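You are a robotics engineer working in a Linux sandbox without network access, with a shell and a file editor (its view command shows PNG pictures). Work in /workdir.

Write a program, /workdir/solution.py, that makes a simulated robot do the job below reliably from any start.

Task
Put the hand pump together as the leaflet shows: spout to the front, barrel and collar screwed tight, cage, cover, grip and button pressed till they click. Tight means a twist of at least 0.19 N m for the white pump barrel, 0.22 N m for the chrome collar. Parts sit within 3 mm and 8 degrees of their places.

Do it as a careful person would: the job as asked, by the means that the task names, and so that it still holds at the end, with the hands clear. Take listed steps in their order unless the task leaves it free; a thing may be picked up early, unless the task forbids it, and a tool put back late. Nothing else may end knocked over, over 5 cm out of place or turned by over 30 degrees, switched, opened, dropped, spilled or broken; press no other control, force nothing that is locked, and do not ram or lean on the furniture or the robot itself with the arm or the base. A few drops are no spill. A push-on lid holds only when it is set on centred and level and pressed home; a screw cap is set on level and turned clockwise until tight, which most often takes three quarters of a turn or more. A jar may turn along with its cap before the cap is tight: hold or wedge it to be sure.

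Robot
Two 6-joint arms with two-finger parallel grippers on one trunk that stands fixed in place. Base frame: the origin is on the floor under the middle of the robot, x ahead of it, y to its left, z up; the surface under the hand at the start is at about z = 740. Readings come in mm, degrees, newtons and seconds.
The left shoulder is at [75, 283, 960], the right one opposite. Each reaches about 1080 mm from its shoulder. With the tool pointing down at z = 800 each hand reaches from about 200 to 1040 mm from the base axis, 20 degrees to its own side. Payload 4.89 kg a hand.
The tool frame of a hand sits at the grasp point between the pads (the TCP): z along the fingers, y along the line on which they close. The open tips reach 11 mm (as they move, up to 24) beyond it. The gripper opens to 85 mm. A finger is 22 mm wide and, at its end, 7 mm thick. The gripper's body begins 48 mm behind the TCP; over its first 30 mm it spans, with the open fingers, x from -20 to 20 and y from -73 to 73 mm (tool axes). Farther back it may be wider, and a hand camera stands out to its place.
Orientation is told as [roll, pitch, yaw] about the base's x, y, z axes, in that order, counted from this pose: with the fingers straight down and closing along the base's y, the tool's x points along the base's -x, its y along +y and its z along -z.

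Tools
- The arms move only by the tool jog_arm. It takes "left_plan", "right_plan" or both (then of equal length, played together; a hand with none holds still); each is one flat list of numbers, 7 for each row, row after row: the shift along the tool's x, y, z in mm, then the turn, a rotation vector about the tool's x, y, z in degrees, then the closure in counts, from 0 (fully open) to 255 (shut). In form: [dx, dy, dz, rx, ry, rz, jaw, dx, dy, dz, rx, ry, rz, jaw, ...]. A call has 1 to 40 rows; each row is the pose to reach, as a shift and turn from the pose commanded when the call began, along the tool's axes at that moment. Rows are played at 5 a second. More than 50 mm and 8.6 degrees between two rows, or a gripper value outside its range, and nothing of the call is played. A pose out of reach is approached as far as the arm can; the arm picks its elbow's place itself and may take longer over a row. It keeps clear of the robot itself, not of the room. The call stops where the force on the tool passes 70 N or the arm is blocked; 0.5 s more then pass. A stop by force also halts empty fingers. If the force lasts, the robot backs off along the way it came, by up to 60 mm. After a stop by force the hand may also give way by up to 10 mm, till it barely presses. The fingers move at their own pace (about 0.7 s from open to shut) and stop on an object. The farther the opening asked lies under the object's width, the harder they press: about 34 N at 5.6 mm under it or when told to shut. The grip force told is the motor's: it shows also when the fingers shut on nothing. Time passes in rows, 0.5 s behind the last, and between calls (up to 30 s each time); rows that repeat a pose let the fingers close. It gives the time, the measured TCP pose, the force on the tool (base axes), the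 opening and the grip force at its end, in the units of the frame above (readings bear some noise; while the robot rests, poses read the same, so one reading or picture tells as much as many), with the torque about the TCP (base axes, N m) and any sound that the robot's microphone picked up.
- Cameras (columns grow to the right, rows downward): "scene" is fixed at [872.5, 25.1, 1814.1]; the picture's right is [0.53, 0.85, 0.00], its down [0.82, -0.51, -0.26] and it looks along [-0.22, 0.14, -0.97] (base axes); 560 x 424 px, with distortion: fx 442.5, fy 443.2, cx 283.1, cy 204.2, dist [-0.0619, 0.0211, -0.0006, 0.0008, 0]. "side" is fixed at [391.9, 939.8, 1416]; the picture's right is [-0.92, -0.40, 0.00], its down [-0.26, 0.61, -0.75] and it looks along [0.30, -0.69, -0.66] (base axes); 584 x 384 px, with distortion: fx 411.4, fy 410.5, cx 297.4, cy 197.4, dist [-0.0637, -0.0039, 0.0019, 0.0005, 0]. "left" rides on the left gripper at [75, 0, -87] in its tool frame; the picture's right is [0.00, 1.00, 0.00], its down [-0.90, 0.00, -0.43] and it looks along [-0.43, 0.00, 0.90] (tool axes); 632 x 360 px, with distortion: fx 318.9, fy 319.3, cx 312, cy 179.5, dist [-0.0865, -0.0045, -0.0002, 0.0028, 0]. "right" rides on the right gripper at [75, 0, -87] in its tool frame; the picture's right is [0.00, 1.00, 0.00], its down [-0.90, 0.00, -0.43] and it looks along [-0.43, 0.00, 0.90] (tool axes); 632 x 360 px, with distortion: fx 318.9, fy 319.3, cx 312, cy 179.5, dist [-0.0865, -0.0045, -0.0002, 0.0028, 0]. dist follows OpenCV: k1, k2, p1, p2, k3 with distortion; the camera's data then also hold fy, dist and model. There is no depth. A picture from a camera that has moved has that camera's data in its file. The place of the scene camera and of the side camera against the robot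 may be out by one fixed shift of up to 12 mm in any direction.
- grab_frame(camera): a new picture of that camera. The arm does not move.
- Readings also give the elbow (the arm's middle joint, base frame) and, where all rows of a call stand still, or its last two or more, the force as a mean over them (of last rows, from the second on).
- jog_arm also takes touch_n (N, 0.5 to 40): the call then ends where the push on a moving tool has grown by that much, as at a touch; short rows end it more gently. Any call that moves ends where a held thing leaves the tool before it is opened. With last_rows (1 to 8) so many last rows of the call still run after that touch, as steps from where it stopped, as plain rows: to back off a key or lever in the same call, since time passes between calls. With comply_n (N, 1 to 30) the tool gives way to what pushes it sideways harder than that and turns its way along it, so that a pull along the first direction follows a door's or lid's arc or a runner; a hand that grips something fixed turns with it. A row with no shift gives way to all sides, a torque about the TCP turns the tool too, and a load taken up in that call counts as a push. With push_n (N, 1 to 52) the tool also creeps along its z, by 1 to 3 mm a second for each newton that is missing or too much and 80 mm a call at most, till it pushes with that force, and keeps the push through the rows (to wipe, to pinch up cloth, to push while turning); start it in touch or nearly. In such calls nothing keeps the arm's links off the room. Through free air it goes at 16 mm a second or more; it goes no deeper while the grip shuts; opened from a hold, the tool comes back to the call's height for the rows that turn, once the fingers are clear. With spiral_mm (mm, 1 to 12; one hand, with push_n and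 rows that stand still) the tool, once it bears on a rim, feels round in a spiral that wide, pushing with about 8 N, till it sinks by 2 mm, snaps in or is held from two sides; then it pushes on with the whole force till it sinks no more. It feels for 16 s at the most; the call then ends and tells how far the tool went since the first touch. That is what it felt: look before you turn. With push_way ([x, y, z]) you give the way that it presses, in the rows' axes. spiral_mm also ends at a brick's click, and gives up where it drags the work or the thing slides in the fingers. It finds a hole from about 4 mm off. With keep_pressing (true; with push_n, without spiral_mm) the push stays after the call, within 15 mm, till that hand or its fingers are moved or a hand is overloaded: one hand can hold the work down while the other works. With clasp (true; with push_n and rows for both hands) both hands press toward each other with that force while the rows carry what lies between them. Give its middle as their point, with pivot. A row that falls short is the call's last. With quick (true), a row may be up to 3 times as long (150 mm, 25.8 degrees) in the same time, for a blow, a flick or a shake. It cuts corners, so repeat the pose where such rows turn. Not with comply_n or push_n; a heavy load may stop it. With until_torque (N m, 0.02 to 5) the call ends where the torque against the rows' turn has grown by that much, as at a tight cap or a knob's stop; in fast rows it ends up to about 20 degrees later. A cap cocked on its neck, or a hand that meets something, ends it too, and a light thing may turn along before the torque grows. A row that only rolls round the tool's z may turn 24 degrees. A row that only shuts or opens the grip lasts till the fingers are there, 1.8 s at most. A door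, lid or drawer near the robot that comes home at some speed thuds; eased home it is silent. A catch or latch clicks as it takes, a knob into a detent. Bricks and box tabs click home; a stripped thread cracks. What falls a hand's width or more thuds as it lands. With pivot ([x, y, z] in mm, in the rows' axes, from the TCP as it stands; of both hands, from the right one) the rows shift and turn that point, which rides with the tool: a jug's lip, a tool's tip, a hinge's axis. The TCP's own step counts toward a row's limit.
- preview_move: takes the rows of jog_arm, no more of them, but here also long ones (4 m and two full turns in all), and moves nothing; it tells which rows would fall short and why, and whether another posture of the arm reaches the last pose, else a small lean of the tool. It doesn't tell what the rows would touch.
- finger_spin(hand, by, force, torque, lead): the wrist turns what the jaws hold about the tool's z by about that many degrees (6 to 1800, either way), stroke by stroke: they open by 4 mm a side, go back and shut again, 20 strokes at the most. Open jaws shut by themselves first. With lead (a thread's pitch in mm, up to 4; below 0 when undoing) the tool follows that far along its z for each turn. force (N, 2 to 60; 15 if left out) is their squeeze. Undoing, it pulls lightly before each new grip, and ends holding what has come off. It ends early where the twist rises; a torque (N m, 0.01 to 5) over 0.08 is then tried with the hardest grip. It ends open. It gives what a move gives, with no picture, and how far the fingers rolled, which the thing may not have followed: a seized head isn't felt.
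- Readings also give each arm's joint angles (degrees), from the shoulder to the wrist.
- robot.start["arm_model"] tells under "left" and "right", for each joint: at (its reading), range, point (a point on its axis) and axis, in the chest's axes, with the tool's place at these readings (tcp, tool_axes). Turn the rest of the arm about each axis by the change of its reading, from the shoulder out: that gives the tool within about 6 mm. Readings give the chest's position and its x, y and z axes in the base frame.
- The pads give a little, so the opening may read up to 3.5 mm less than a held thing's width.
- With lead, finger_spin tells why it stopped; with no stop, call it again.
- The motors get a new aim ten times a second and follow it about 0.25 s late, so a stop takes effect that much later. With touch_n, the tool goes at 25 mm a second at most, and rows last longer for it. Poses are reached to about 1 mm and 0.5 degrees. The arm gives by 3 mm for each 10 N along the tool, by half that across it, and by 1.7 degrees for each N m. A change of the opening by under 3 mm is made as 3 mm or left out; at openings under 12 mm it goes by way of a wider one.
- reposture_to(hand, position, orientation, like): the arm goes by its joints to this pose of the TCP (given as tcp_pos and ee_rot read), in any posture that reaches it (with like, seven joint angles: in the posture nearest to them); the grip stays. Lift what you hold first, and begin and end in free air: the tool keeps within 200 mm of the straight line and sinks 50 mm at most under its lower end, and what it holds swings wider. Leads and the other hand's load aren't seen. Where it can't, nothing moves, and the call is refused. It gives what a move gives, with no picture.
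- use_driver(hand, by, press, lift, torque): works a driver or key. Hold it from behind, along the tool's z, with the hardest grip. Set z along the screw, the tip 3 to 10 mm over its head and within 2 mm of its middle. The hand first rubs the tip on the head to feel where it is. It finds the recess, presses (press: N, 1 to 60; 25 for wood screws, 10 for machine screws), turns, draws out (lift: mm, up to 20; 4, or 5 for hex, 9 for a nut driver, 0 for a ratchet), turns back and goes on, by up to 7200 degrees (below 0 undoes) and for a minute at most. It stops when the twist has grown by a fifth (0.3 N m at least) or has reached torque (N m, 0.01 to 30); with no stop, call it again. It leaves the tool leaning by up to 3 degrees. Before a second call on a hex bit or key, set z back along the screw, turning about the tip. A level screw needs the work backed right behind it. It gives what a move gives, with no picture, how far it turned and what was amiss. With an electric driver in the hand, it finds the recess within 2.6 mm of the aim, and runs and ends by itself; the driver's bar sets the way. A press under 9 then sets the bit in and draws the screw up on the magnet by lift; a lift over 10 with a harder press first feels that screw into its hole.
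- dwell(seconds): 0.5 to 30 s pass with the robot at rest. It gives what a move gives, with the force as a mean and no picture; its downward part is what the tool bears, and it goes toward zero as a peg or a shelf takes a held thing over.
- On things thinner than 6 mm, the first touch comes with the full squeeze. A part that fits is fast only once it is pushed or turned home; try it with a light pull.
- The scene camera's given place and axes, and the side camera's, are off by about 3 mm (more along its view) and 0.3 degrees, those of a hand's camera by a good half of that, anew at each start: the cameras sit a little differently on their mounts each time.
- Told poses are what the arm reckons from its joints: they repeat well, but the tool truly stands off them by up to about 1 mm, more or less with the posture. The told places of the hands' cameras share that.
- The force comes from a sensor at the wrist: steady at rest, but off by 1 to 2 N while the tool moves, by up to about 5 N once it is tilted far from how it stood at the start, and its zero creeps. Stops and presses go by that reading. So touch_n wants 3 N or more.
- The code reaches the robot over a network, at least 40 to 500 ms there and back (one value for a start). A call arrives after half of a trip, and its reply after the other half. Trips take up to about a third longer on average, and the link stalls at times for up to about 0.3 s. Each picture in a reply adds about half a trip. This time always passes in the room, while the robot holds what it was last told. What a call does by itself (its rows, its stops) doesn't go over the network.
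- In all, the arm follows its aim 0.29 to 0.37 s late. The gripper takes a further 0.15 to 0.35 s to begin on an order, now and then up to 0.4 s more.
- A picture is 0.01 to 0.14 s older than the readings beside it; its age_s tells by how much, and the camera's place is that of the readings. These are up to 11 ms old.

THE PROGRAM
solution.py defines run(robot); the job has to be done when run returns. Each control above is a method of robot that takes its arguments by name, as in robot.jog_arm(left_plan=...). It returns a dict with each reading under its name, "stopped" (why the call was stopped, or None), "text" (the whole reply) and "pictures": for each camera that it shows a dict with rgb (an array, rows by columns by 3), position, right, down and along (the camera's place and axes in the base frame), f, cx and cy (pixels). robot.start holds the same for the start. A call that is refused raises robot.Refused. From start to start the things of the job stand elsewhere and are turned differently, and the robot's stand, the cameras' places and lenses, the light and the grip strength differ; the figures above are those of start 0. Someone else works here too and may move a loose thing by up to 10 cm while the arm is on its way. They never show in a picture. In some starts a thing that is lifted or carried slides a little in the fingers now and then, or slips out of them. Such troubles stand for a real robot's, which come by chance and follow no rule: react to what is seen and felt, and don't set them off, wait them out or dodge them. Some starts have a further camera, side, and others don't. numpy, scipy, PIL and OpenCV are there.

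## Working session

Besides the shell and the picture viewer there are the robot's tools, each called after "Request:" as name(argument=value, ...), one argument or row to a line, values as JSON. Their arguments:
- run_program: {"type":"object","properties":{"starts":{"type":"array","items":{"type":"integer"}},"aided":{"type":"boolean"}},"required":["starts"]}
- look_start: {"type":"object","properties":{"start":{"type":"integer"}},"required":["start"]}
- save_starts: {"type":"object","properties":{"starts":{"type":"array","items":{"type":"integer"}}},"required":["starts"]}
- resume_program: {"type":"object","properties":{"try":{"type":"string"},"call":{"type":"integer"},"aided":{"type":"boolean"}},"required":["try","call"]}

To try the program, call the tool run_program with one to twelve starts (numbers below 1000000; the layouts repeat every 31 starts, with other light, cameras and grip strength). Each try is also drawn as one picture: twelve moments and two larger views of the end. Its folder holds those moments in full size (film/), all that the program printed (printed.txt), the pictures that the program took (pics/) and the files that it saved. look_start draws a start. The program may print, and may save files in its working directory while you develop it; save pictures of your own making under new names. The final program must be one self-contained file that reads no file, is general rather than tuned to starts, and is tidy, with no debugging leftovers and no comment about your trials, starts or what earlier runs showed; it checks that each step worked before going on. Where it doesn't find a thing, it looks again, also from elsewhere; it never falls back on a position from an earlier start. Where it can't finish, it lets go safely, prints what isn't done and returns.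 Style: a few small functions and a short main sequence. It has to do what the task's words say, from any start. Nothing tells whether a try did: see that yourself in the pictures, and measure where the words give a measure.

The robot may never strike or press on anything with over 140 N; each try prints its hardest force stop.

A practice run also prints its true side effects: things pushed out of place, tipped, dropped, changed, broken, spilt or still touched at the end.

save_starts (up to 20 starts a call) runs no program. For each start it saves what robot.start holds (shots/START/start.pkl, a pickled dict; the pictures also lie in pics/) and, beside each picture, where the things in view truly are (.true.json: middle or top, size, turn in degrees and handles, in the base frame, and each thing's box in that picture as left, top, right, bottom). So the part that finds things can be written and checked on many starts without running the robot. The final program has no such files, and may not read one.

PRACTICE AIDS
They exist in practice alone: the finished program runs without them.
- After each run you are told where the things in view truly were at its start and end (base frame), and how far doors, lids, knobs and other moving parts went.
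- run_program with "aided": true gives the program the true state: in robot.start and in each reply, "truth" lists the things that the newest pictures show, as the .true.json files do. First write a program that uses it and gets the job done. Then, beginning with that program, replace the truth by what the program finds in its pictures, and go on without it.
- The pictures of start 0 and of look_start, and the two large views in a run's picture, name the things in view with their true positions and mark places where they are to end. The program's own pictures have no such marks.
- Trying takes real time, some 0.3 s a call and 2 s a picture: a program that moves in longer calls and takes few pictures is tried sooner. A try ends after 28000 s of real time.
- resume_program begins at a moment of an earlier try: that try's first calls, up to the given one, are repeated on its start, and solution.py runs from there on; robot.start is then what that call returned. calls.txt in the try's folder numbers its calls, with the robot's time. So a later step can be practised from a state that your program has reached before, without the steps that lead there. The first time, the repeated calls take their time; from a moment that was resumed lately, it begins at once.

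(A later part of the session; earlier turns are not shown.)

Request:
run_program(
  starts=[2069,2070,2071,2072,2073,2074,2075,2076],
)

```text
start 2069: the program ran to its end; ended at 1267 s after 491 calls; force stops 0; side effects: none; picture: runs/084_start2069/film.png
truly, at the start (base frame, mm): blue valve ball middle [604.0, 410.0, 748.0], turned 90.0 degrees; black gasket middle [935.0, -2.0, 742.0], turned 82.0 degrees; chrome spout middle [689.0, 607.0, 758.0], turned -94.0 degrees; green outlet valve middle [781.0, -44.0, 757.0], turned -126.0 degrees; orange plunger middle [856.0, 268.0, 789.0], turned 107.0 degrees; grey guide bush middle [942.0, 175.0, 748.0], turned -77.0 degrees; red rod seal middle [631.0, -84.0, 750.0], turned -95.0 degrees; yellow ball cage middle [613.0, 38.0, 759.0], turned -90.0 degrees; white pump barrel middle [717.0, 468.0, 785.0], turned -87.0 degrees; chrome valve cover middle [696.0, -65.0, 759.0], turned -133.0 degrees; chrome collar middle [748.0, 113.0, 765.0], turned -90.0 degrees; black ribbed grip middle [605.0, 489.0, 750.0], turned -75.0 degrees; grey grip button middle [731.0, 26.0, 761.0], turned 38.0 degrees; small draining board middle [718.0, 38.0, 750.0], turned -90.0 degrees; hand pump leaflet middle [889.0, 527.0, 873.0], turned -92.0 degrees
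truly, at the end (base frame, mm): blue valve ball middle [744.0, 280.0, 809.0], turned 71.0 degrees; black gasket middle [745.0, 280.0, 837.0], turned 87.0 degrees; chrome spout middle [709.0, 279.0, 857.0], turned -90.0 degrees; orange plunger middle [745.0, 280.0, 871.0], turned 104.0 degrees; grey guide bush middle [744.0, 280.0, 881.0], turned -62.0 degrees; red rod seal middle [744.0, 280.0, 892.0], turned -57.0 degrees; yellow ball cage middle [744.0, 280.0, 811.0], turned -60.0 degrees; white pump barrel middle [744.0, 280.0, 835.0], turned -101.0 degrees; chrome valve cover middle [688.0, 279.0, 879.0], turned -109.0 degrees; chrome collar middle [744.0, 280.0, 884.0], turned -94.0 degrees; black ribbed grip middle [745.0, 280.0, 918.0], turned -93.0 degrees; grey grip button middle [745.0, 280.0, 929.0], turned 22.0 degrees; white hose elbow middle [689.0, 799.0, 769.0], turned -90.0 degrees; hand pump leaflet middle [890.0, 528.0, 873.0], turned -91.0 degrees; red outlet valve middle [629.0, 845.0, 758.0], turned -90.0 degrees
The barrel is tight at 0.58 N m.
The collar is tight at 0.51 N m.
The pump is put together.

start 2070: the program ran to its end; ended at 1780 s after 706 calls; force stops 0; side effects: none; picture: runs/084_start2070/film.png
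truly, at the start (base frame, mm): blue valve ball middle [910.0, -158.0, 756.0], turned -153.0 degrees; black gasket middle [886.0, 124.0, 742.0], turned -103.0 degrees; chrome spout middle [700.0, 573.0, 758.0], turned 25.0 degrees; green outlet valve middle [975.0, -14.0, 749.0], turned 80.0 degrees; orange plunger middle [999.0, -163.0, 789.0], turned 64.0 degrees; grey guide bush middle [700.0, 112.0, 748.0], turned -175.0 degrees; red rod seal middle [777.0, 256.0, 742.0], turned -75.0 degrees; yellow ball cage middle [661.0, -61.0, 759.0], turned -92.0 degrees; white pump barrel middle [686.0, 224.0, 785.0], turned -121.0 degrees; chrome valve cover middle [728.0, -121.0, 759.0], turned -30.0 degrees; chrome collar middle [799.0, 9.0, 765.0], turned -92.0 degrees; black ribbed grip middle [718.0, 452.0, 750.0], turned -122.0 degrees; grey grip button middle [788.0, -87.0, 761.0], turned 92.0 degrees; small draining board middle [766.0, -65.0, 750.0], turned -92.0 degrees
truly, at the end (base frame, mm): black gasket middle [794.0, 181.0, 837.0], turned -105.0 degrees; chrome spout middle [760.0, 180.0, 857.0], turned -90.0 degrees; orange plunger middle [794.0, 180.0, 871.0], turned 106.0 degrees; grey guide bush middle [794.0, 180.0, 881.0], turned 152.0 degrees; red rod seal middle [794.0, 180.0, 892.0], turned 8.0 degrees; yellow ball cage middle [794.0, 180.0, 811.0], turned -68.0 degrees; white pump barrel middle [794.0, 180.0, 835.0], turned -121.0 degrees; chrome valve cover middle [738.0, 179.0, 879.0], turned 0.0 degrees; chrome collar middle [794.0, 180.0, 884.0], turned -96.0 degrees; black ribbed grip middle [794.0, 180.0, 918.0], turned -142.0 degrees; grey grip button middle [794.0, 180.0, 929.0], turned 162.0 degrees; red outlet valve middle [679.0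, 745.0, 758.0], turned -90.0 degrees; white hose elbow middle [739.0, 699.0, 769.0], turned -90.0 degrees; blue inlet valve middle [679.0, 800.0, 758.0], turned -90.0 degrees; brass thumb nut middle [739.0, 775.0, 755.0], turned -90.0 degrees; green pressure sensor middle [804.0, 710.0, 762.0], turned -90.0 degrees
The barrel is tight at 0.70 N m.
the gasket is not on its seat
The collar is tight at 0.64 N m.
the fingers met something on their way to the valve
The pump is put together.

start 2071: the program ran to its end; ended at 1637 s after 669 calls; force stops 0; side effects: none; picture: runs/084_start2071/film.png
truly, at the start (base frame, mm): blue valve ball middle [837.0, -255.0, 756.0], turned 44.0 degrees; black gasket middle [879.0, -143.0, 750.0], turned -8.0 degrees; chrome spout middle [695.0, 364.0, 758.0], turned -63.0 degrees; green outlet valve middle [756.0, -257.0, 757.0], turned -69.0 degrees; orange plunger middle [931.0, 37.0, 789.0], turned -161.0 degrees; grey guide bush middle [937.0, -256.0, 748.0], turned -138.0 degrees; red rod seal middle [850.0, -174.0, 750.0], turned 127.0 degrees; yellow ball cage middle [634.0, -154.0, 759.0], turned -89.0 degrees; white pump barrel middle [721.0, 203.0, 767.0], turned -41.0 degrees; chrome valve cover middle [705.0, -233.0, 759.0], turned -89.0 degrees; chrome collar middle [767.0, -76.0, 765.0], turned -89.0 degrees; black ribbed grip middle [602.0, 180.0, 750.0], turned -31.0 degrees; grey grip button middle [774.0, -156.0, 763.0], turned -89.0 degrees; small draining board middle [739.0, -152.0, 750.0], turned -89.0 degrees; hand pump leaflet middle [890.0, 325.0, 873.0], turned -89.0 degrees
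truly, at the end (base frame, mm): blue valve ball middle [744.0, 80.0, 809.0], turned 11.0 degrees; black gasket middle [745.0, 81.0, 837.0], turned 19.0 degrees; chrome spout middle [710.0, 80.0, 857.0], turned -91.0 degrees; green outlet valve middle [689.0, 80.0, 876.0], turned -30.0 degrees; orange plunger middle [744.0, 80.0, 871.0], turned -150.0 degrees; grey guide bush middle [744.0, 80.0, 881.0], turned -85.0 degrees; red rod seal middle [744.0, 80.0, 892.0], turned 165.0 degrees; yellow ball cage middle [744.0, 80.0, 811.0], turned -50.0 degrees; white pump barrel middle [744.0, 80.0, 835.0], turned -42.0 degrees; chrome valve cover middle [688.0, 80.0, 879.0], turned -70.0 degrees; chrome collar middle [744.0, 80.0, 884.0], turned -80.0 degrees; black ribbed grip middle [744.0, 80.0, 918.0], turned -27.0 degrees; grey grip button middle [744.0, 80.0, 929.0], turned -68.0 degrees; red outlet valve middle [629.0, 645.0, 758.0], turned -90.0 degrees; white hose elbow middle [689.0, 599.0, 769.0], turned -90.0 degrees; blue inlet valve middle [629.0, 700.0, 758.0], turned -90.0 degrees
The barrel is tight at 0.49 N m.
The collar is tight at 0.49 N m.
The pump is put together.

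start 2072: the program ran to its end; ended at 1409 s after 565 calls; force stops 0; side effects: none; picture: runs/084_start2072/film.png
truly, at the start (base frame, mm): blue valve ball middle [678.0, 291.0, 748.0], turned 70.0 degrees; black gasket middle [962.0, 99.0, 747.0], turned -26.0 degrees; chrome spout middle [764.0, 549.0, 758.0], turned -93.0 degrees; green outlet valve middle [752.0, 156.0, 757.0], turned 123.0 degrees; orange plunger middle [715.0, 235.0, 789.0], turned 85.0 degrees; grey guide bush middle [753.0, -107.0, 748.0], turned 176.0 degrees; red rod seal middle [839.0, 184.0, 742.0], turned 15.0 degrees; yellow ball cage middle [689.0, 45.0, 759.0], turned -90.0 degrees; white pump barrel middle [774.0, 434.0, 767.0], turned -134.0 degrees; chrome valve cover middle [759.0, -35.0, 759.0], turned -90.0 degrees; chrome collar middle [824.0, 120.0, 765.0], turned -90.0 degrees; black ribbed grip middle [673.0, 412.0, 750.0], turned 148.0 degrees; grey grip button middle [812.0, 21.0, 760.0], turned -113.0 degrees
truly, at the end (base frame, mm): blue valve ball middle [794.0, 280.0, 809.0], turned 76.0 degrees; black gasket middle [794.0, 281.0, 837.0], turned -41.0 degrees; chrome spout middle [760.0, 280.0, 857.0], turned -91.0 degrees; green outlet valve middle [738.0, 280.0, 876.0], turned 128.0 degrees; orange plunger middle [795.0, 280.0, 871.0], turned 76.0 degrees; grey guide bush middle [794.0, 280.0, 881.0], turned -161.0 degrees; red rod seal middle [795.0, 280.0, 892.0], turned -76.0 degrees; yellow ball cage middle [794.0, 280.0, 811.0], turned -72.0 degrees; white pump barrel middle [794.0, 280.0, 835.0], turned 49.0 degrees; chrome valve cover middle [739.0, 281.0, 879.0], turned -73.0 degrees; chrome collar middle [794.0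, 280.0, 884.0], turned -77.0 degrees; black ribbed grip middle [795.0, 280.0, 918.0], turned 135.0 degrees; grey grip button middle [795.0, 280.0, 929.0], turned -24.0 degrees; white hose elbow middle [739.0, 799.0, 769.0], turned -90.0 degrees
The barrel is tight at 0.65 N m.
the collar slipped out of the fingers
The collar is tight at 0.48 N m.
The pump is put together.

start 2073: the program ran to its end; ended at 1697 s after 631 calls; force stops 0; side effects: none; picture: runs/084_start2073/film.png
truly, at the start (base frame, mm): blue valve ball middle [878.0, 111.0, 748.0], turned -2.0 degrees; black gasket middle [686.0, -191.0, 750.0], turned 80.0 degrees; chrome spout middle [718.0, 485.0, 758.0], turned 44.0 degrees; green outlet valve middle [716.0, 122.0, 749.0], turned -57.0 degrees; orange plunger middle [713.0, 206.0, 789.0], turned 85.0 degrees; grey guide bush middle [726.0, -245.0, 753.0], turned -22.0 degrees; red rod seal middle [641.0, 177.0, 742.0], turned -93.0 degrees; yellow ball cage middle [730.0, -111.0, 759.0], turned -91.0 degrees; white pump barrel middle [767.0, 331.0, 767.0], turned 112.0 degrees; chrome valve cover middle [798.0, -192.0, 759.0], turned -91.0 degrees; chrome collar middle [866.0, -38.0, 765.0], turned -91.0 degrees; black ribbed grip middle [652.0, 315.0, 750.0], turned -150.0 degrees; grey grip button middle [870.0, -118.0, 763.0], turned -91.0 degrees; hand pump leaflet middle [938.0, 370.0, 873.0], turned -90.0 degrees; small draining board middle [835.0, -112.0, 750.0], turned -91.0 degrees
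truly, at the end (base frame, mm): black gasket middle [794.0, 131.0, 837.0], turned 106.0 degrees; chrome spout middle [759.0, 130.0, 857.0], turned -90.0 degrees; green outlet valve middle [739.0, 130.0, 876.0], turned -49.0 degrees; orange plunger middle [794.0, 130.0, 871.0], turned 97.0 degrees; grey guide bush middle [794.0, 130.0, 881.0], turned 23.0 degrees; red rod seal middle [794.0, 130.0, 892.0], turned -112.0 degrees; yellow ball cage middle [794.0, 130.0, 811.0], turned -64.0 degrees; white pump barrel middle [794.0, 130.0, 835.0], turned 166.0 degrees; chrome valve cover middle [738.0, 130.0, 879.0], turned -69.0 degrees; chrome collar middle [794.0, 130.0, 884.0], turned -108.0 degrees; black ribbed grip middle [794.0, 130.0, 918.0], turned 174.0 degrees; grey grip button middle [794.0, 130.0, 929.0], turned -109.0 degrees; red outlet valve middle [679.0, 695.0, 758.0], turned -90.0 degrees; white hose elbow middle [739.0, 649.0, 769.0], turned -90.0 degrees; blue inlet valve middle [679.0, 750.0, 758.0], turned -90.0 degrees; brass thumb nut middle [739.0, 725.0, 755.0], turned -90.0 degrees
The barrel is tight at 0.51 N m.
The collar is tight at 0.58 N m.
the fingers did not get the grip
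The pump is put together.

start 2074: the program ran to its end; ended at 1297 s after 554 calls; force stops 0; side effects: none; picture: runs/084_start2074/film.png
truly, at the start (base frame, mm): blue valve ball middle [609.0, 4.0, 748.0], turned 84.0 degrees; black gasket middle [713.0, 324.0, 742.0], turned -108.0 degrees; chrome spout middle [718.0, 599.0, 758.0], turned -106.0 degrees; green outlet valve middle [816.0, -27.0, 757.0], turned -141.0 degrees; orange plunger middle [982.0, 57.0, 789.0], turned 24.0 degrees; grey guide bush middle [734.0, -89.0, 753.0], turned -66.0 degrees; red rod seal middle [892.0, 242.0, 742.0], turned -158.0 degrees; yellow ball cage middle [689.0, 45.0, 759.0], turned -90.0 degrees; white pump barrel middle [746.0, 426.0, 785.0], turned -99.0 degrees; chrome valve cover middle [768.0, -15.0, 759.0], turned 95.0 degrees; chrome collar middle [824.0, 120.0, 765.0], turned -90.0 degrees; black ribbed grip middle [654.0, 499.0, 750.0], turned 129.0 degrees; grey grip button middle [829.0, 40.0, 763.0], turned -90.0 degrees; small draining board middle [794.0, 45.0, 750.0], turned -90.0 degrees
truly, at the end (base frame, mm): blue valve ball middle [794.0, 280.0, 809.0], turned 106.0 degrees; black gasket middle [794.0, 281.0, 837.0], turned -127.0 degrees; chrome spout middle [760.0, 280.0, 857.0], turned -89.0 degrees; green outlet valve middle [738.0, 279.0, 876.0], turned -120.0 degrees; orange plunger middle [795.0, 280.0, 871.0], turned 29.0 degrees; grey guide bush middle [794.0, 280.0, 881.0], turned -25.0 degrees; red rod seal middle [794.0, 280.0, 892.0], turned -165.0 degrees; yellow ball cage middle [794.0, 280.0, 811.0], turned -63.0 degrees; white pump barrel middle [794.0, 280.0, 835.0], turned -117.0 degrees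; chrome valve cover middle [738.0, 280.0, 879.0], turned 122.0 degrees; chrome collar middle [794.0, 280.0, 884.0], turned -96.0 degrees; black ribbed grip middle [795.0, 280.0, 918.0], turned 102.0 degrees; grey grip button middle [795.0, 280.0, 929.0], turned -75.0 degrees; white hose elbow middle [739.0, 799.0, 769.0], turned -90.0 degrees
The barrel is tight at 0.57 N m.
the fingers did not get the seal
The collar is tight at 0.53 N m.
The pump is put together.

start 2075: the program ran to its end; ended at 1767 s after 636 calls; force stops 0; side effects: none; picture: runs/084_start2075/film.png
truly, at the start (base frame, mm): blue valve ball middle [673.0, 143.0, 748.0], turned -21.0 degrees; black gasket middle [973.0, -175.0, 747.0], turned 102.0 degrees; chrome spout middle [760.0, 413.0, 758.0], turned -95.0 degrees; green outlet valve middle [964.0, 19.0, 757.0], turned -122.0 degrees; orange plunger middle [940.0, -70.0, 797.0], turned -72.0 degrees; grey guide bush middle [909.0, 109.0, 748.0], turned -159.0 degrees; red rod seal middle [733.0, -217.0, 747.0], turned 71.0 degrees; yellow ball cage middle [706.0, -81.0, 759.0], turned -93.0 degrees; white pump barrel middle [780.0, 249.0, 767.0], turned 140.0 degrees; chrome valve cover middle [780.0, -141.0, 759.0], turned -156.0 degrees; chrome collar middle [862.0, -31.0, 765.0], turned -108.0 degrees; black ribbed grip middle [654.0, 311.0, 750.0], turned 109.0 degrees; grey grip button middle [867.0, -97.0, 761.0], turned -151.0 degrees; hand pump leaflet middle [938.0, 370.0, 873.0], turned -90.0 degrees; white hose elbow middle [739.0, 649.0, 769.0], turned -90.0 degrees; green pressure sensor middle [804.0, 660.0, 762.0], turned -90.0 degrees
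truly, at the end (base frame, mm): blue valve ball middle [794.0, 130.0, 809.0], turned -12.0 degrees; black gasket middle [795.0, 131.0, 837.0], turned 77.0 degrees; chrome spout middle [760.0, 130.0, 857.0], turned -91.0 degrees; green outlet valve middle [739.0, 130.0, 876.0], turned -123.0 degrees; orange plunger middle [794.0, 130.0, 871.0], turned -63.0 degrees; grey guide bush middle [794.0, 130.0, 881.0], turned -105.0 degrees; red rod seal middle [794.0, 130.0, 892.0], turned 96.0 degrees; yellow ball cage middle [794.0, 130.0, 811.0], turned -67.0 degrees; white pump barrel middle [794.0, 130.0, 835.0], turned 165.0 degrees; chrome valve cover middle [738.0, 131.0, 879.0], turned -132.0 degrees; chrome collar middle [794.0, 130.0, 884.0], turned -134.0 degrees; black ribbed grip middle [794.0, 130.0, 918.0], turned 112.0 degrees; grey grip button middle [794.0, 130.0, 929.0], turned -156.0 degrees; white hose elbow middle [739.0, 649.0, 769.0], turned -90.0 degrees; brass thumb nut middle [739.0, 725.0, 755.0], turned -90.0 degrees; green pressure sensor middle [804.0, 660.0, 762.0], turned -90.0 degrees
The barrel is tight at 0.89 N m.
the seal slipped out of the fingers
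The collar is tight at 0.74 N m.
The pump is put together.

start 2076: the program ran to its end; ended at 1436 s after 585 calls; force stops 0; side effects: none; picture: runs/084_start2076/film.png
truly, at the start (base frame, mm): blue valve ball middle [894.0, -40.0, 756.0], turned 59.0 degrees; black gasket middle [890.0, 128.0, 742.0], turned 27.0 degrees; chrome spout middle [741.0, 536.0, 758.0], turned 144.0 degrees; green outlet valve middle [855.0, -118.0, 757.0], turned 69.0 degrees; orange plunger middle [1002.0, -86.0, 789.0], turned -104.0 degrees; grey guide bush middle [907.0, -102.0, 756.0], turned 139.0 degrees; red rod seal middle [783.0, 104.0, 742.0], turned 51.0 degrees; yellow ball cage middle [689.0, -55.0, 759.0], turned -90.0 degrees; white pump barrel middle [672.0, 229.0, 785.0], turned -103.0 degrees; chrome valve cover middle [750.0, -170.0, 759.0], turned -103.0 degrees; chrome collar middle [824.0, 20.0, 765.0], turned -90.0 degrees; black ribbed grip middle [741.0, 364.0, 750.0], turned 141.0 degrees; grey grip button middle [829.0, -60.0, 763.0], turned -90.0 degrees; hand pump leaflet middle [938.0, 420.0, 873.0], turned -90.0 degrees; small draining board middle [794.0, -55.0, 750.0], turned -90.0 degrees
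truly, at the end (base frame, mm): blue valve ball middle [794.0, 180.0, 809.0], turned 69.0 degrees; black gasket middle [794.0, 180.0, 837.0], turned -15.0 degrees; chrome spout middle [759.0, 180.0, 857.0], turned -89.0 degrees; green outlet valve middle [737.0, 179.0, 876.0], turned 100.0 degrees; orange plunger middle [795.0, 180.0, 871.0], turned -65.0 degrees; grey guide bush middle [794.0, 180.0, 881.0], turned 157.0 degrees; red rod seal middle [795.0, 180.0, 892.0], turned 134.0 degrees; yellow ball cage middle [794.0, 180.0, 811.0], turned -63.0 degrees; white pump barrel middle [794.0, 180.0, 835.0], turned -97.0 degrees; chrome valve cover middle [737.0, 179.0, 879.0], turned -73.0 degrees; chrome collar middle [794.0, 180.0, 884.0], turned -88.0 degrees; black ribbed grip middle [795.0, 180.0, 918.0], turned 130.0 degrees; grey grip button middle [795.0, 180.0, 929.0], turned -69.0 degrees; red outlet valve middle [679.0, 745.0, 758.0], turned -90.0 degrees; white hose elbow middle [739.0, 699.0, 769.0], turned -90.0 degrees; blue inlet valve middle [679.0, 800.0, 758.0], turned -90.0 degrees
The barrel is tight at 0.83 N m.
The collar is tight at 0.58 N m.
The pump is put together.
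```

View /workdir/runs/084_start2070/film.png

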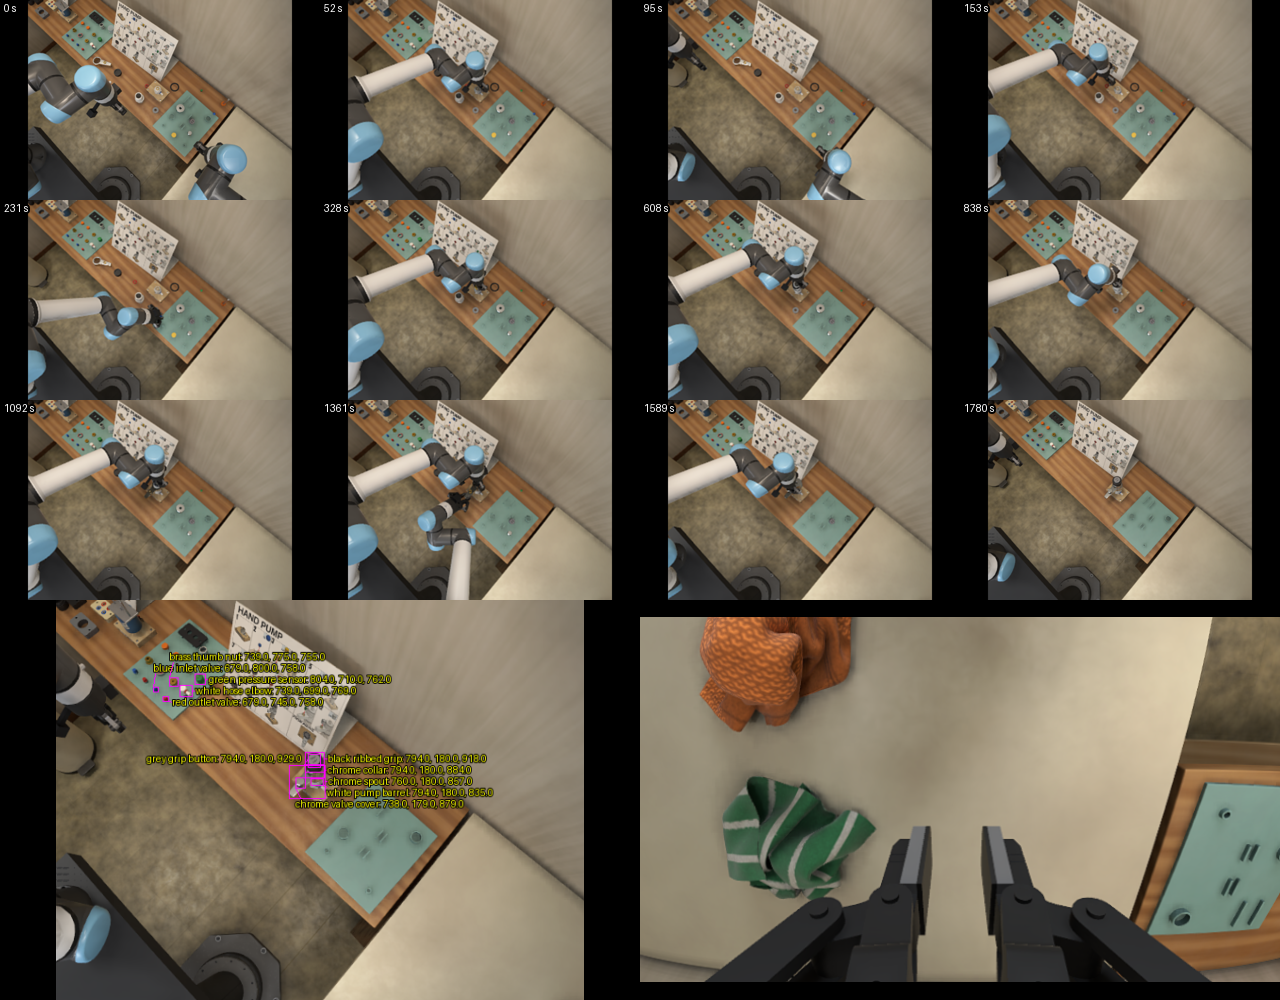

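```bash
cd /workdir; cmp solution.py dev/final_084.py && echo same; grep -il "crack\|thud" runs/084_*/calls.txt runs/084_*/printed.txt; head -3 runs/084_start2070/calls.txt | cut -c1-200
```

```text
same
1 2.9 s jog_arm
2 5.0 s jog_arm
3 5.3 s grab_frame
```

Request:
run_program(
  starts=[2077,2078,2080,2083,2087,2091,2094,2095],
)

```text
start 2077: the program ran to its end; ended at 1333 s after 479 calls; force stops 0; side effects: none; picture: runs/085_start2077/film.png
truly, at the start (base frame, mm): blue valve ball middle [738.0, 129.0, 748.0], turned 131.0 degrees; black gasket middle [678.0, 129.0, 748.0], turned -75.0 degrees; chrome spout middle [685.0, 623.0, 758.0], turned 79.0 degrees; green outlet valve middle [925.0, 129.0, 749.0], turned 128.0 degrees; orange plunger middle [578.0, 36.0, 789.0], turned -95.0 degrees; grey guide bush middle [766.0, -77.0, 756.0], turned -173.0 degrees; red rod seal middle [881.0, 105.0, 750.0], turned 71.0 degrees; yellow ball cage middle [626.0, 3.0, 759.0], turned 95.0 degrees; white pump barrel middle [647.0, 361.0, 767.0], turned -32.0 degrees; chrome valve cover middle [691.0, -155.0, 752.0], turned -5.0 degrees; chrome collar middle [774.0, 70.0, 765.0], turned -90.0 degrees; black ribbed grip middle [712.0, 475.0, 750.0], turned 137.0 degrees; grey grip button middle [779.0, -10.0, 763.0], turned -90.0 degrees; hand pump leaflet middle [893.0, 464.0, 873.0], turned -89.0 degrees; small draining board middle [744.0, -5.0, 750.0], turned -90.0 degrees
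truly, at the end (base frame, mm): blue valve ball middle [744.0, 230.0, 809.0], turned -145.0 degrees; black gasket middle [745.0, 230.0, 837.0], turned -15.0 degrees; chrome spout middle [710.0, 229.0, 857.0], turned -90.0 degrees; green outlet valve middle [948.0, 205.0, 747.0], turned 163.0 degrees; orange plunger middle [744.0, 230.0, 871.0], turned -74.0 degrees; grey guide bush middle [744.0, 230.0, 881.0], turned -151.0 degrees; red rod seal middle [744.0, 230.0, 892.0], turned 44.0 degrees; yellow ball cage middle [744.0, 230.0, 811.0], turned 107.0 degrees; white pump barrel middle [744.0, 230.0, 835.0], turned 171.0 degrees; chrome valve cover middle [691.0, -155.0, 752.0], turned -5.0 degrees; chrome collar middle [744.0, 230.0, 884.0], turned -107.0 degrees; black ribbed grip middle [712.0, 475.0, 750.0], turned 137.0 degrees; grey grip button middle [779.0, -10.0, 763.0], turned -90.0 degrees; white hose elbow middle [689.0, 749.0, 769.0], turned -90.0 degrees; red outlet valve middle [629.0, 795.0, 758.0], turned -90.0 degrees; green pressure sensor middle [754.0, 760.0, 762.0], turned -90.0 degrees
The barrel is tight at 0.71 N m.
The collar is tight at 0.47 N m.
there is no way to take the valve
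there is no way to take the valve
there is no way to take the valve
there is no way to take the valve
there is no way to take the valve
there is no way to take the valve
there is no way to take the valve
there is no way to take the valve
there is no way to take the valve
there is no way to take the valve
Stopped: there is no way to take the valve. Not done: valve, cover, grip, button

start 2078: the program ran to its end; ended at 1515 s after 618 calls; force stops 0; side effects: none; picture: runs/085_start2078/film.png
truly, at the start (base frame, mm): blue valve ball middle [1018.0, -50.0, 748.0], turned 27.0 degrees; black gasket middle [941.0, 131.0, 742.0], turned 91.0 degrees; chrome spout middle [748.0, 524.0, 758.0], turned -47.0 degrees; green outlet valve middle [627.0, 122.0, 749.0], turned 43.0 degrees; orange plunger middle [973.0, -161.0, 797.0], turned 11.0 degrees; grey guide bush middle [706.0, 40.0, 756.0], turned -61.0 degrees; red rod seal middle [833.0, -194.0, 747.0], turned 96.0 degrees; yellow ball cage middle [754.0, -63.0, 759.0], turned -87.0 degrees; white pump barrel middle [686.0, 200.0, 785.0], turned -90.0 degrees; chrome valve cover middle [808.0, -113.0, 759.0], turned 91.0 degrees; chrome collar middle [884.0, 19.0, 765.0], turned -87.0 degrees; black ribbed grip middle [705.0, 325.0, 750.0], turned -136.0 degrees; grey grip button middle [894.0, -60.0, 763.0], turned -87.0 degrees; hand pump leaflet middle [949.0, 412.0, 873.0], turned -90.0 degrees
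truly, at the end (base frame, mm): blue valve ball middle [794.0, 180.0, 809.0], turned -27.0 degrees; black gasket middle [795.0, 181.0, 837.0], turned 43.0 degrees; chrome spout middle [760.0, 180.0, 857.0], turned -90.0 degrees; green outlet valve middle [739.0, 179.0, 876.0], turned 64.0 degrees; orange plunger middle [795.0, 180.0, 871.0], turned 50.0 degrees; grey guide bush middle [795.0, 180.0, 881.0], turned -39.0 degrees; red rod seal middle [795.0, 180.0, 892.0], turned -133.0 degrees; yellow ball cage middle [794.0, 180.0, 811.0], turned -66.0 degrees; white pump barrel middle [794.0, 180.0, 835.0], turned -75.0 degrees; chrome valve cover middle [739.0, 180.0, 879.0], turned 113.0 degrees; chrome collar middle [794.0, 180.0, 884.0], turned -108.0 degrees; black ribbed grip middle [795.0, 180.0, 918.0], turned -142.0 degrees; grey grip button middle [795.0, 180.0, 929.0], turned -114.0 degrees; red outlet valve middle [679.0, 745.0, 758.0], turned -90.0 degrees; white hose elbow middle [739.0, 700.0, 769.0], turned -90.0 degrees; blue inlet valve middle [679.0, 800.0, 758.0], turned -90.0 degrees
The barrel is tight at 0.54 N m.
the gasket is no longer where it was
The collar is tight at 0.54 N m.
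The pump is put together.

start 2080: the program ran to its end; ended at 1370 s after 577 calls; force stops 0; side effects: none; picture: runs/085_start2080/film.png
truly, at the start (base frame, mm): blue valve ball middle [688.0, 325.0, 748.0], turned -30.0 degrees; black gasket middle [740.0, 249.0, 742.0], turned 96.0 degrees; chrome spout middle [732.0, 482.0, 758.0], turned -104.0 degrees; green outlet valve middle [935.0, -28.0, 757.0], turned -166.0 degrees; orange plunger middle [915.0, -118.0, 797.0], turned 53.0 degrees; grey guide bush middle [677.0, 26.0, 748.0], turned -36.0 degrees; red rod seal middle [717.0, -104.0, 750.0], turned -172.0 degrees; yellow ball cage middle [769.0, -15.0, 759.0], turned -67.0 degrees; white pump barrel middle [824.0, 370.0, 785.0], turned -92.0 degrees; chrome valve cover middle [826.0, -203.0, 751.0], turned 162.0 degrees; chrome collar middle [895.0, 44.0, 765.0], turned -94.0 degrees; black ribbed grip middle [733.0, 386.0, 750.0], turned -83.0 degrees; grey grip button middle [894.0, -37.0, 763.0], turned -94.0 degrees
truly, at the end (base frame, mm): blue valve ball middle [844.0, 180.0, 809.0], turned -36.0 degrees; black gasket middle [844.0, 181.0, 837.0], turned 96.0 degrees; chrome spout middle [810.0, 180.0, 857.0], turned -89.0 degrees; green outlet valve middle [788.0, 180.0, 876.0], turned -175.0 degrees; orange plunger middle [844.0, 180.0, 871.0], turned 74.0 degrees; grey guide bush middle [844.0, 180.0, 881.0], turned -21.0 degrees; red rod seal middle [844.0, 180.0, 892.0], turned -136.0 degrees; yellow ball cage middle [844.0, 180.0, 811.0], turned -46.0 degrees; white pump barrel middle [844.0, 180.0, 835.0], turned -101.0 degrees; chrome valve cover middle [788.0, 180.0, 879.0], turned -174.0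 degrees; chrome collar middle [844.0, 180.0, 884.0], turned -112.0 degrees; black ribbed grip middle [844.0, 180.0, 918.0], turned -92.0 degrees; grey grip button middle [844.0, 180.0, 929.0], turned -86.0 degrees; red outlet valve middle [729.0, 745.0, 758.0], turned -90.0 degrees; white hose elbow middle [789.0, 699.0, 769.0], turned -90.0 degrees; blue inlet valve middle [729.0, 800.0, 758.0], turned -90.0 degrees
The barrel is tight at 0.59 N m.
The collar is tight at 0.48 N m.
The pump is put together.

start 2083: the program ran to its end; ended at 1697 s after 659 calls; force stops 0; side effects: none; picture: runs/085_start2083/film.png
truly, at the start (base frame, mm): blue valve ball middle [721.0, 316.0, 748.0], turned 54.0 degrees; black gasket middle [716.0, 73.0, 748.0], turned -13.0 degrees; chrome spout middle [726.0, 515.0, 758.0], turned -97.0 degrees; green outlet valve middle [944.0, 141.0, 749.0], turned -155.0 degrees; orange plunger middle [1028.0, -132.0, 789.0], turned 165.0 degrees; grey guide bush middle [741.0, 159.0, 748.0], turned 157.0 degrees; red rod seal middle [861.0, -118.0, 750.0], turned -40.0 degrees; yellow ball cage middle [723.0, -61.0, 759.0], turned -92.0 degrees; white pump barrel middle [817.0, 291.0, 767.0], turned 10.0 degrees; chrome valve cover middle [775.0, -160.0, 759.0], turned -165.0 degrees; chrome collar middle [860.0, 9.0, 765.0], turned -92.0 degrees; black ribbed grip middle [702.0, 429.0, 750.0], turned -116.0 degrees; grey grip button middle [862.0, -71.0, 763.0], turned -92.0 degrees; small draining board middle [827.0, -65.0, 750.0], turned -92.0 degrees
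truly, at the end (base frame, mm): blue valve ball middle [844.0, 180.0, 809.0], turned 50.0 degrees; black gasket middle [845.0, 181.0, 837.0], turned 42.0 degrees; chrome spout middle [810.0, 180.0, 857.0], turned -89.0 degrees; green outlet valve middle [788.0, 179.0, 876.0], turned 176.0 degrees; orange plunger middle [845.0, 180.0, 871.0], turned -147.0 degrees; grey guide bush middle [845.0, 179.0, 881.0], turned 154.0 degrees; yellow ball cage middle [844.0, 180.0, 811.0], turned -62.0 degrees; white pump barrel middle [844.0, 180.0, 835.0], turned 37.0 degrees; chrome valve cover middle [788.0, 179.0, 879.0], turned -146.0 degrees; chrome collar middle [844.0, 180.0, 884.0], turned -103.0 degrees; black ribbed grip middle [845.0, 180.0, 918.0], turned -122.0 degrees; grey grip button middle [845.0, 179.0, 930.0], turned -72.0 degrees; red outlet valve middle [729.0, 745.0, 758.0], turned -90.0 degrees; white hose elbow middle [789.0, 699.0, 769.0], turned -90.0 degrees; blue inlet valve middle [729.0, 800.0, 758.0], turned -90.0 degrees
The barrel is tight at 0.55 N m.
The collar is tight at 0.59 N m.
The pump is put together.

start 2087: the program ran to its end; ended at 1468 s after 604 calls; force stops 0; side effects: none; picture: runs/085_start2087/film.png
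truly, at the start (base frame, mm): blue valve ball middle [568.0, -115.0, 748.0], turned 170.0 degrees; black gasket middle [922.0, 22.0, 742.0], turned -88.0 degrees; chrome spout middle [642.0, 398.0, 758.0], turned -159.0 degrees; green outlet valve middle [609.0, 41.0, 749.0], turned 24.0 degrees; orange plunger middle [806.0, -193.0, 797.0], turned 36.0 degrees; grey guide bush middle [651.0, -300.0, 748.0], turned -152.0 degrees; red rod seal middle [689.0, 55.0, 742.0], turned -65.0 degrees; yellow ball cage middle [650.0, -138.0, 759.0], turned -89.0 degrees; white pump barrel middle [712.0, 263.0, 767.0], turned 125.0 degrees; chrome valve cover middle [725.0, -160.0, 759.0], turned 128.0 degrees; chrome collar middle [791.0, -41.0, 765.0], turned 172.0 degrees; black ribbed grip middle [618.0, 276.0, 750.0], turned -89.0 degrees; grey grip button middle [790.0, -140.0, 763.0], turned -89.0 degrees; small draining board middle [755.0, -136.0, 750.0], turned -89.0 degrees
truly, at the end (base frame, mm): blue valve ball middle [744.0, 80.0, 809.0], turned -161.0 degrees; black gasket middle [745.0, 81.0, 837.0], turned -135.0 degrees; chrome spout middle [710.0, 80.0, 857.0], turned -90.0 degrees; green outlet valve middle [689.0, 80.0, 876.0], turned 39.0 degrees; orange plunger middle [745.0, 80.0, 871.0], turned 61.0 degrees; grey guide bush middle [744.0, 80.0, 881.0], turned -117.0 degrees; red rod seal middle [744.0, 80.0, 892.0], turned -78.0 degrees; yellow ball cage middle [744.0, 80.0, 811.0], turned -50.0 degrees; white pump barrel middle [744.0, 80.0, 835.0], turned 167.0 degrees; chrome valve cover middle [688.0, 80.0, 879.0], turned 158.0 degrees; chrome collar middle [744.0, 80.0, 884.0], turned 164.0 degrees; black ribbed grip middle [745.0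, 80.0, 918.0], turned -82.0 degrees; grey grip button middle [745.0, 80.0, 929.0], turned -64.0 degrees; red outlet valve middle [629.0, 645.0, 758.0], turned -90.0 degrees; white hose elbow middle [689.0, 600.0, 769.0], turned -90.0 degrees; blue inlet valve middle [629.0, 700.0, 758.0], turned -90.0 degrees
The barrel is tight at 0.51 N m.
The collar is tight at 0.74 N m.
The pump is put together.

start 2091: the program ran to its end; ended at 1354 s after 579 calls; force stops 0; side effects: none; picture: runs/085_start2091/film.png
truly, at the start (base frame, mm): blue valve ball middle [713.0, 216.0, 748.0], turned 96.0 degrees; black gasket middle [868.0, -74.0, 750.0], turned 15.0 degrees; chrome spout middle [790.0, 589.0, 758.0], turned 85.0 degrees; green outlet valve middle [673.0, 131.0, 749.0], turned 54.0 degrees; orange plunger middle [1046.0, 129.0, 789.0], turned -133.0 degrees; grey guide bush middle [934.0, 20.0, 756.0], turned 16.0 degrees; red rod seal middle [1007.0, 262.0, 742.0], turned -40.0 degrees; yellow ball cage middle [739.0, 45.0, 759.0], turned -90.0 degrees; white pump barrel middle [813.0, 481.0, 767.0], turned -146.0 degrees; chrome valve cover middle [801.0, -93.0, 755.0], turned 94.0 degrees; chrome collar middle [874.0, 120.0, 765.0], turned -90.0 degrees; black ribbed grip middle [713.0, 450.0, 750.0], turned -105.0 degrees; grey grip button middle [879.0, 40.0, 763.0], turned -90.0 degrees
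truly, at the end (base frame, mm): blue valve ball middle [844.0, 280.0, 809.0], turned 99.0 degrees; black gasket middle [844.0, 281.0, 837.0], turned 17.0 degrees; chrome spout middle [809.0, 280.0, 857.0], turned -91.0 degrees; green outlet valve middle [787.0, 280.0, 876.0], turned 72.0 degrees; orange plunger middle [844.0, 280.0, 871.0], turned -133.0 degrees; grey guide bush middle [844.0, 280.0, 881.0], turned 22.0 degrees; red rod seal middle [844.0, 280.0, 892.0], turned -80.0 degrees; yellow ball cage middle [844.0, 280.0, 811.0], turned -72.0 degrees; white pump barrel middle [844.0, 280.0, 835.0], turned 77.0 degrees; chrome valve cover middle [787.0, 281.0, 879.0], turned 130.0 degrees; chrome collar middle [844.0, 280.0, 884.0], turned -120.0 degrees; black ribbed grip middle [844.0, 280.0, 918.0], turned -126.0 degrees; grey grip button middle [844.0, 280.0, 929.0], turned -69.0 degrees
The barrel is tight at 0.95 N m.
the collar is no longer where it was
The collar is tight at 0.53 N m.
The pump is put together.

start 2094: the program ran to its end; ended at 1399 s after 579 calls; force stops 0; side effects: none; picture: runs/085_start2094/film.png
truly, at the start (base frame, mm): blue valve ball middle [678.0, -111.0, 756.0], turned -20.0 degrees; black gasket middle [628.0, 111.0, 742.0], turned -164.0 degrees; chrome spout middle [670.0, 552.0, 758.0], turned 14.0 degrees; green outlet valve middle [962.0, -87.0, 757.0], turned 62.0 degrees; orange plunger middle [593.0, 15.0, 789.0], turned 171.0 degrees; grey guide bush middle [773.0, -197.0, 748.0], turned -131.0 degrees; red rod seal middle [908.0, -163.0, 747.0], turned -115.0 degrees; yellow ball cage middle [711.0, -9.0, 759.0], turned -142.0 degrees; white pump barrel middle [652.0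, 292.0, 767.0], turned -171.0 degrees; chrome valve cover middle [787.0, -103.0, 759.0], turned -92.0 degrees; chrome collar middle [857.0, 50.0, 765.0], turned -92.0 degrees; black ribbed grip middle [668.0, 385.0, 750.0], turned -129.0 degrees; grey grip button middle [859.0, -30.0, 763.0], turned -92.0 degrees; hand pump leaflet middle [888.0, 420.0, 873.0], turned -90.0 degrees
truly, at the end (base frame, mm): blue valve ball middle [744.0, 180.0, 809.0], turned 10.0 degrees; black gasket middle [744.0, 180.0, 837.0], turned -165.0 degrees; chrome spout middle [710.0, 180.0, 857.0], turned -90.0 degrees; green outlet valve middle [688.0, 180.0, 876.0], turned 95.0 degrees; orange plunger middle [745.0, 180.0, 871.0], turned -169.0 degrees; grey guide bush middle [744.0, 180.0, 881.0], turned -102.0 degrees; red rod seal middle [744.0, 180.0, 892.0], turned -151.0 degrees; yellow ball cage middle [744.0, 180.0, 811.0], turned -121.0 degrees; white pump barrel middle [744.0, 180.0, 835.0], turned -15.0 degrees; chrome valve cover middle [689.0, 180.0, 879.0], turned -68.0 degrees; chrome collar middle [744.0, 180.0, 884.0], turned -107.0 degrees; black ribbed grip middle [745.0, 180.0, 918.0], turned -141.0 degrees; grey grip button middle [745.0, 180.0, 929.0], turned -93.0 degrees; white hose elbow middle [689.0, 699.0, 769.0], turned -90.0 degrees; red outlet valve middle [629.0, 745.0, 758.0], turned -90.0 degrees; blue inlet valve middle [629.0, 800.0, 758.0], turned -90.0 degrees
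The barrel is tight at 0.79 N m.
The collar is tight at 0.56 N m.
The pump is put together.

start 2095: the program ran to its end; ended at 1673 s after 615 calls; force stops 0; side effects: none; picture: runs/085_start2095/film.png
truly, at the start (base frame, mm): blue valve ball middle [905.0, 32.0, 748.0], turned -8.0 degrees; black gasket middle [918.0, -25.0, 749.0], turned -95.0 degrees; chrome spout middle [715.0, 452.0, 758.0], turned 150.0 degrees; green outlet valve middle [626.0, -137.0, 749.0], turned 159.0 degrees; orange plunger middle [848.0, -253.0, 797.0], turned -7.0 degrees; grey guide bush middle [1003.0, -120.0, 748.0], turned -15.0 degrees; red rod seal middle [663.0, 160.0, 742.0], turned -73.0 degrees; yellow ball cage middle [689.0, -155.0, 759.0], turned -90.0 degrees; white pump barrel middle [780.0, 189.0, 785.0], turned -77.0 degrees; chrome valve cover middle [753.0, -185.0, 759.0], turned 52.0 degrees; chrome collar middle [815.0, -95.0, 765.0], turned -87.0 degrees; black ribbed grip middle [659.0, 252.0, 750.0], turned -127.0 degrees; grey grip button middle [829.0, -160.0, 763.0], turned -90.0 degrees; small draining board middle [794.0, -155.0, 750.0], turned -90.0 degrees
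truly, at the end (base frame, mm): black gasket middle [795.0, 80.0, 837.0], turned 171.0 degrees; chrome spout middle [760.0, 80.0, 857.0], turned -90.0 degrees; orange plunger middle [795.0, 80.0, 871.0], turned 20.0 degrees; grey guide bush middle [794.0, 80.0, 881.0], turned 22.0 degrees; red rod seal middle [794.0, 79.0, 892.0], turned -49.0 degrees; yellow ball cage middle [794.0, 80.0, 811.0], turned -63.0 degrees; white pump barrel middle [794.0, 80.0, 835.0], turned -70.0 degrees; chrome valve cover middle [739.0, 80.0, 879.0], turned 121.0 degrees; chrome collar middle [794.0, 80.0, 884.0], turned -84.0 degrees; black ribbed grip middle [795.0, 80.0, 918.0], turned -120.0 degrees; grey grip button middle [795.0, 80.0, 929.0], turned -101.0 degrees; red outlet valve middle [679.0, 645.0, 758.0], turned -90.0 degrees; white hose elbow middle [739.0, 599.0, 769.0], turned -90.0 degrees; blue inlet valve middle [679.0, 700.0, 758.0], turned -90.0 degrees; brass thumb nut middle [739.0, 675.0, 755.0], turned -90.0 degrees; green pressure sensor middle [804.0, 610.0, 762.0], turned -90.0 degrees
The barrel is tight at 0.69 N m.
the gasket slipped out of the fingers
The collar is tight at 0.50 N m.
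The pump is put together.
```

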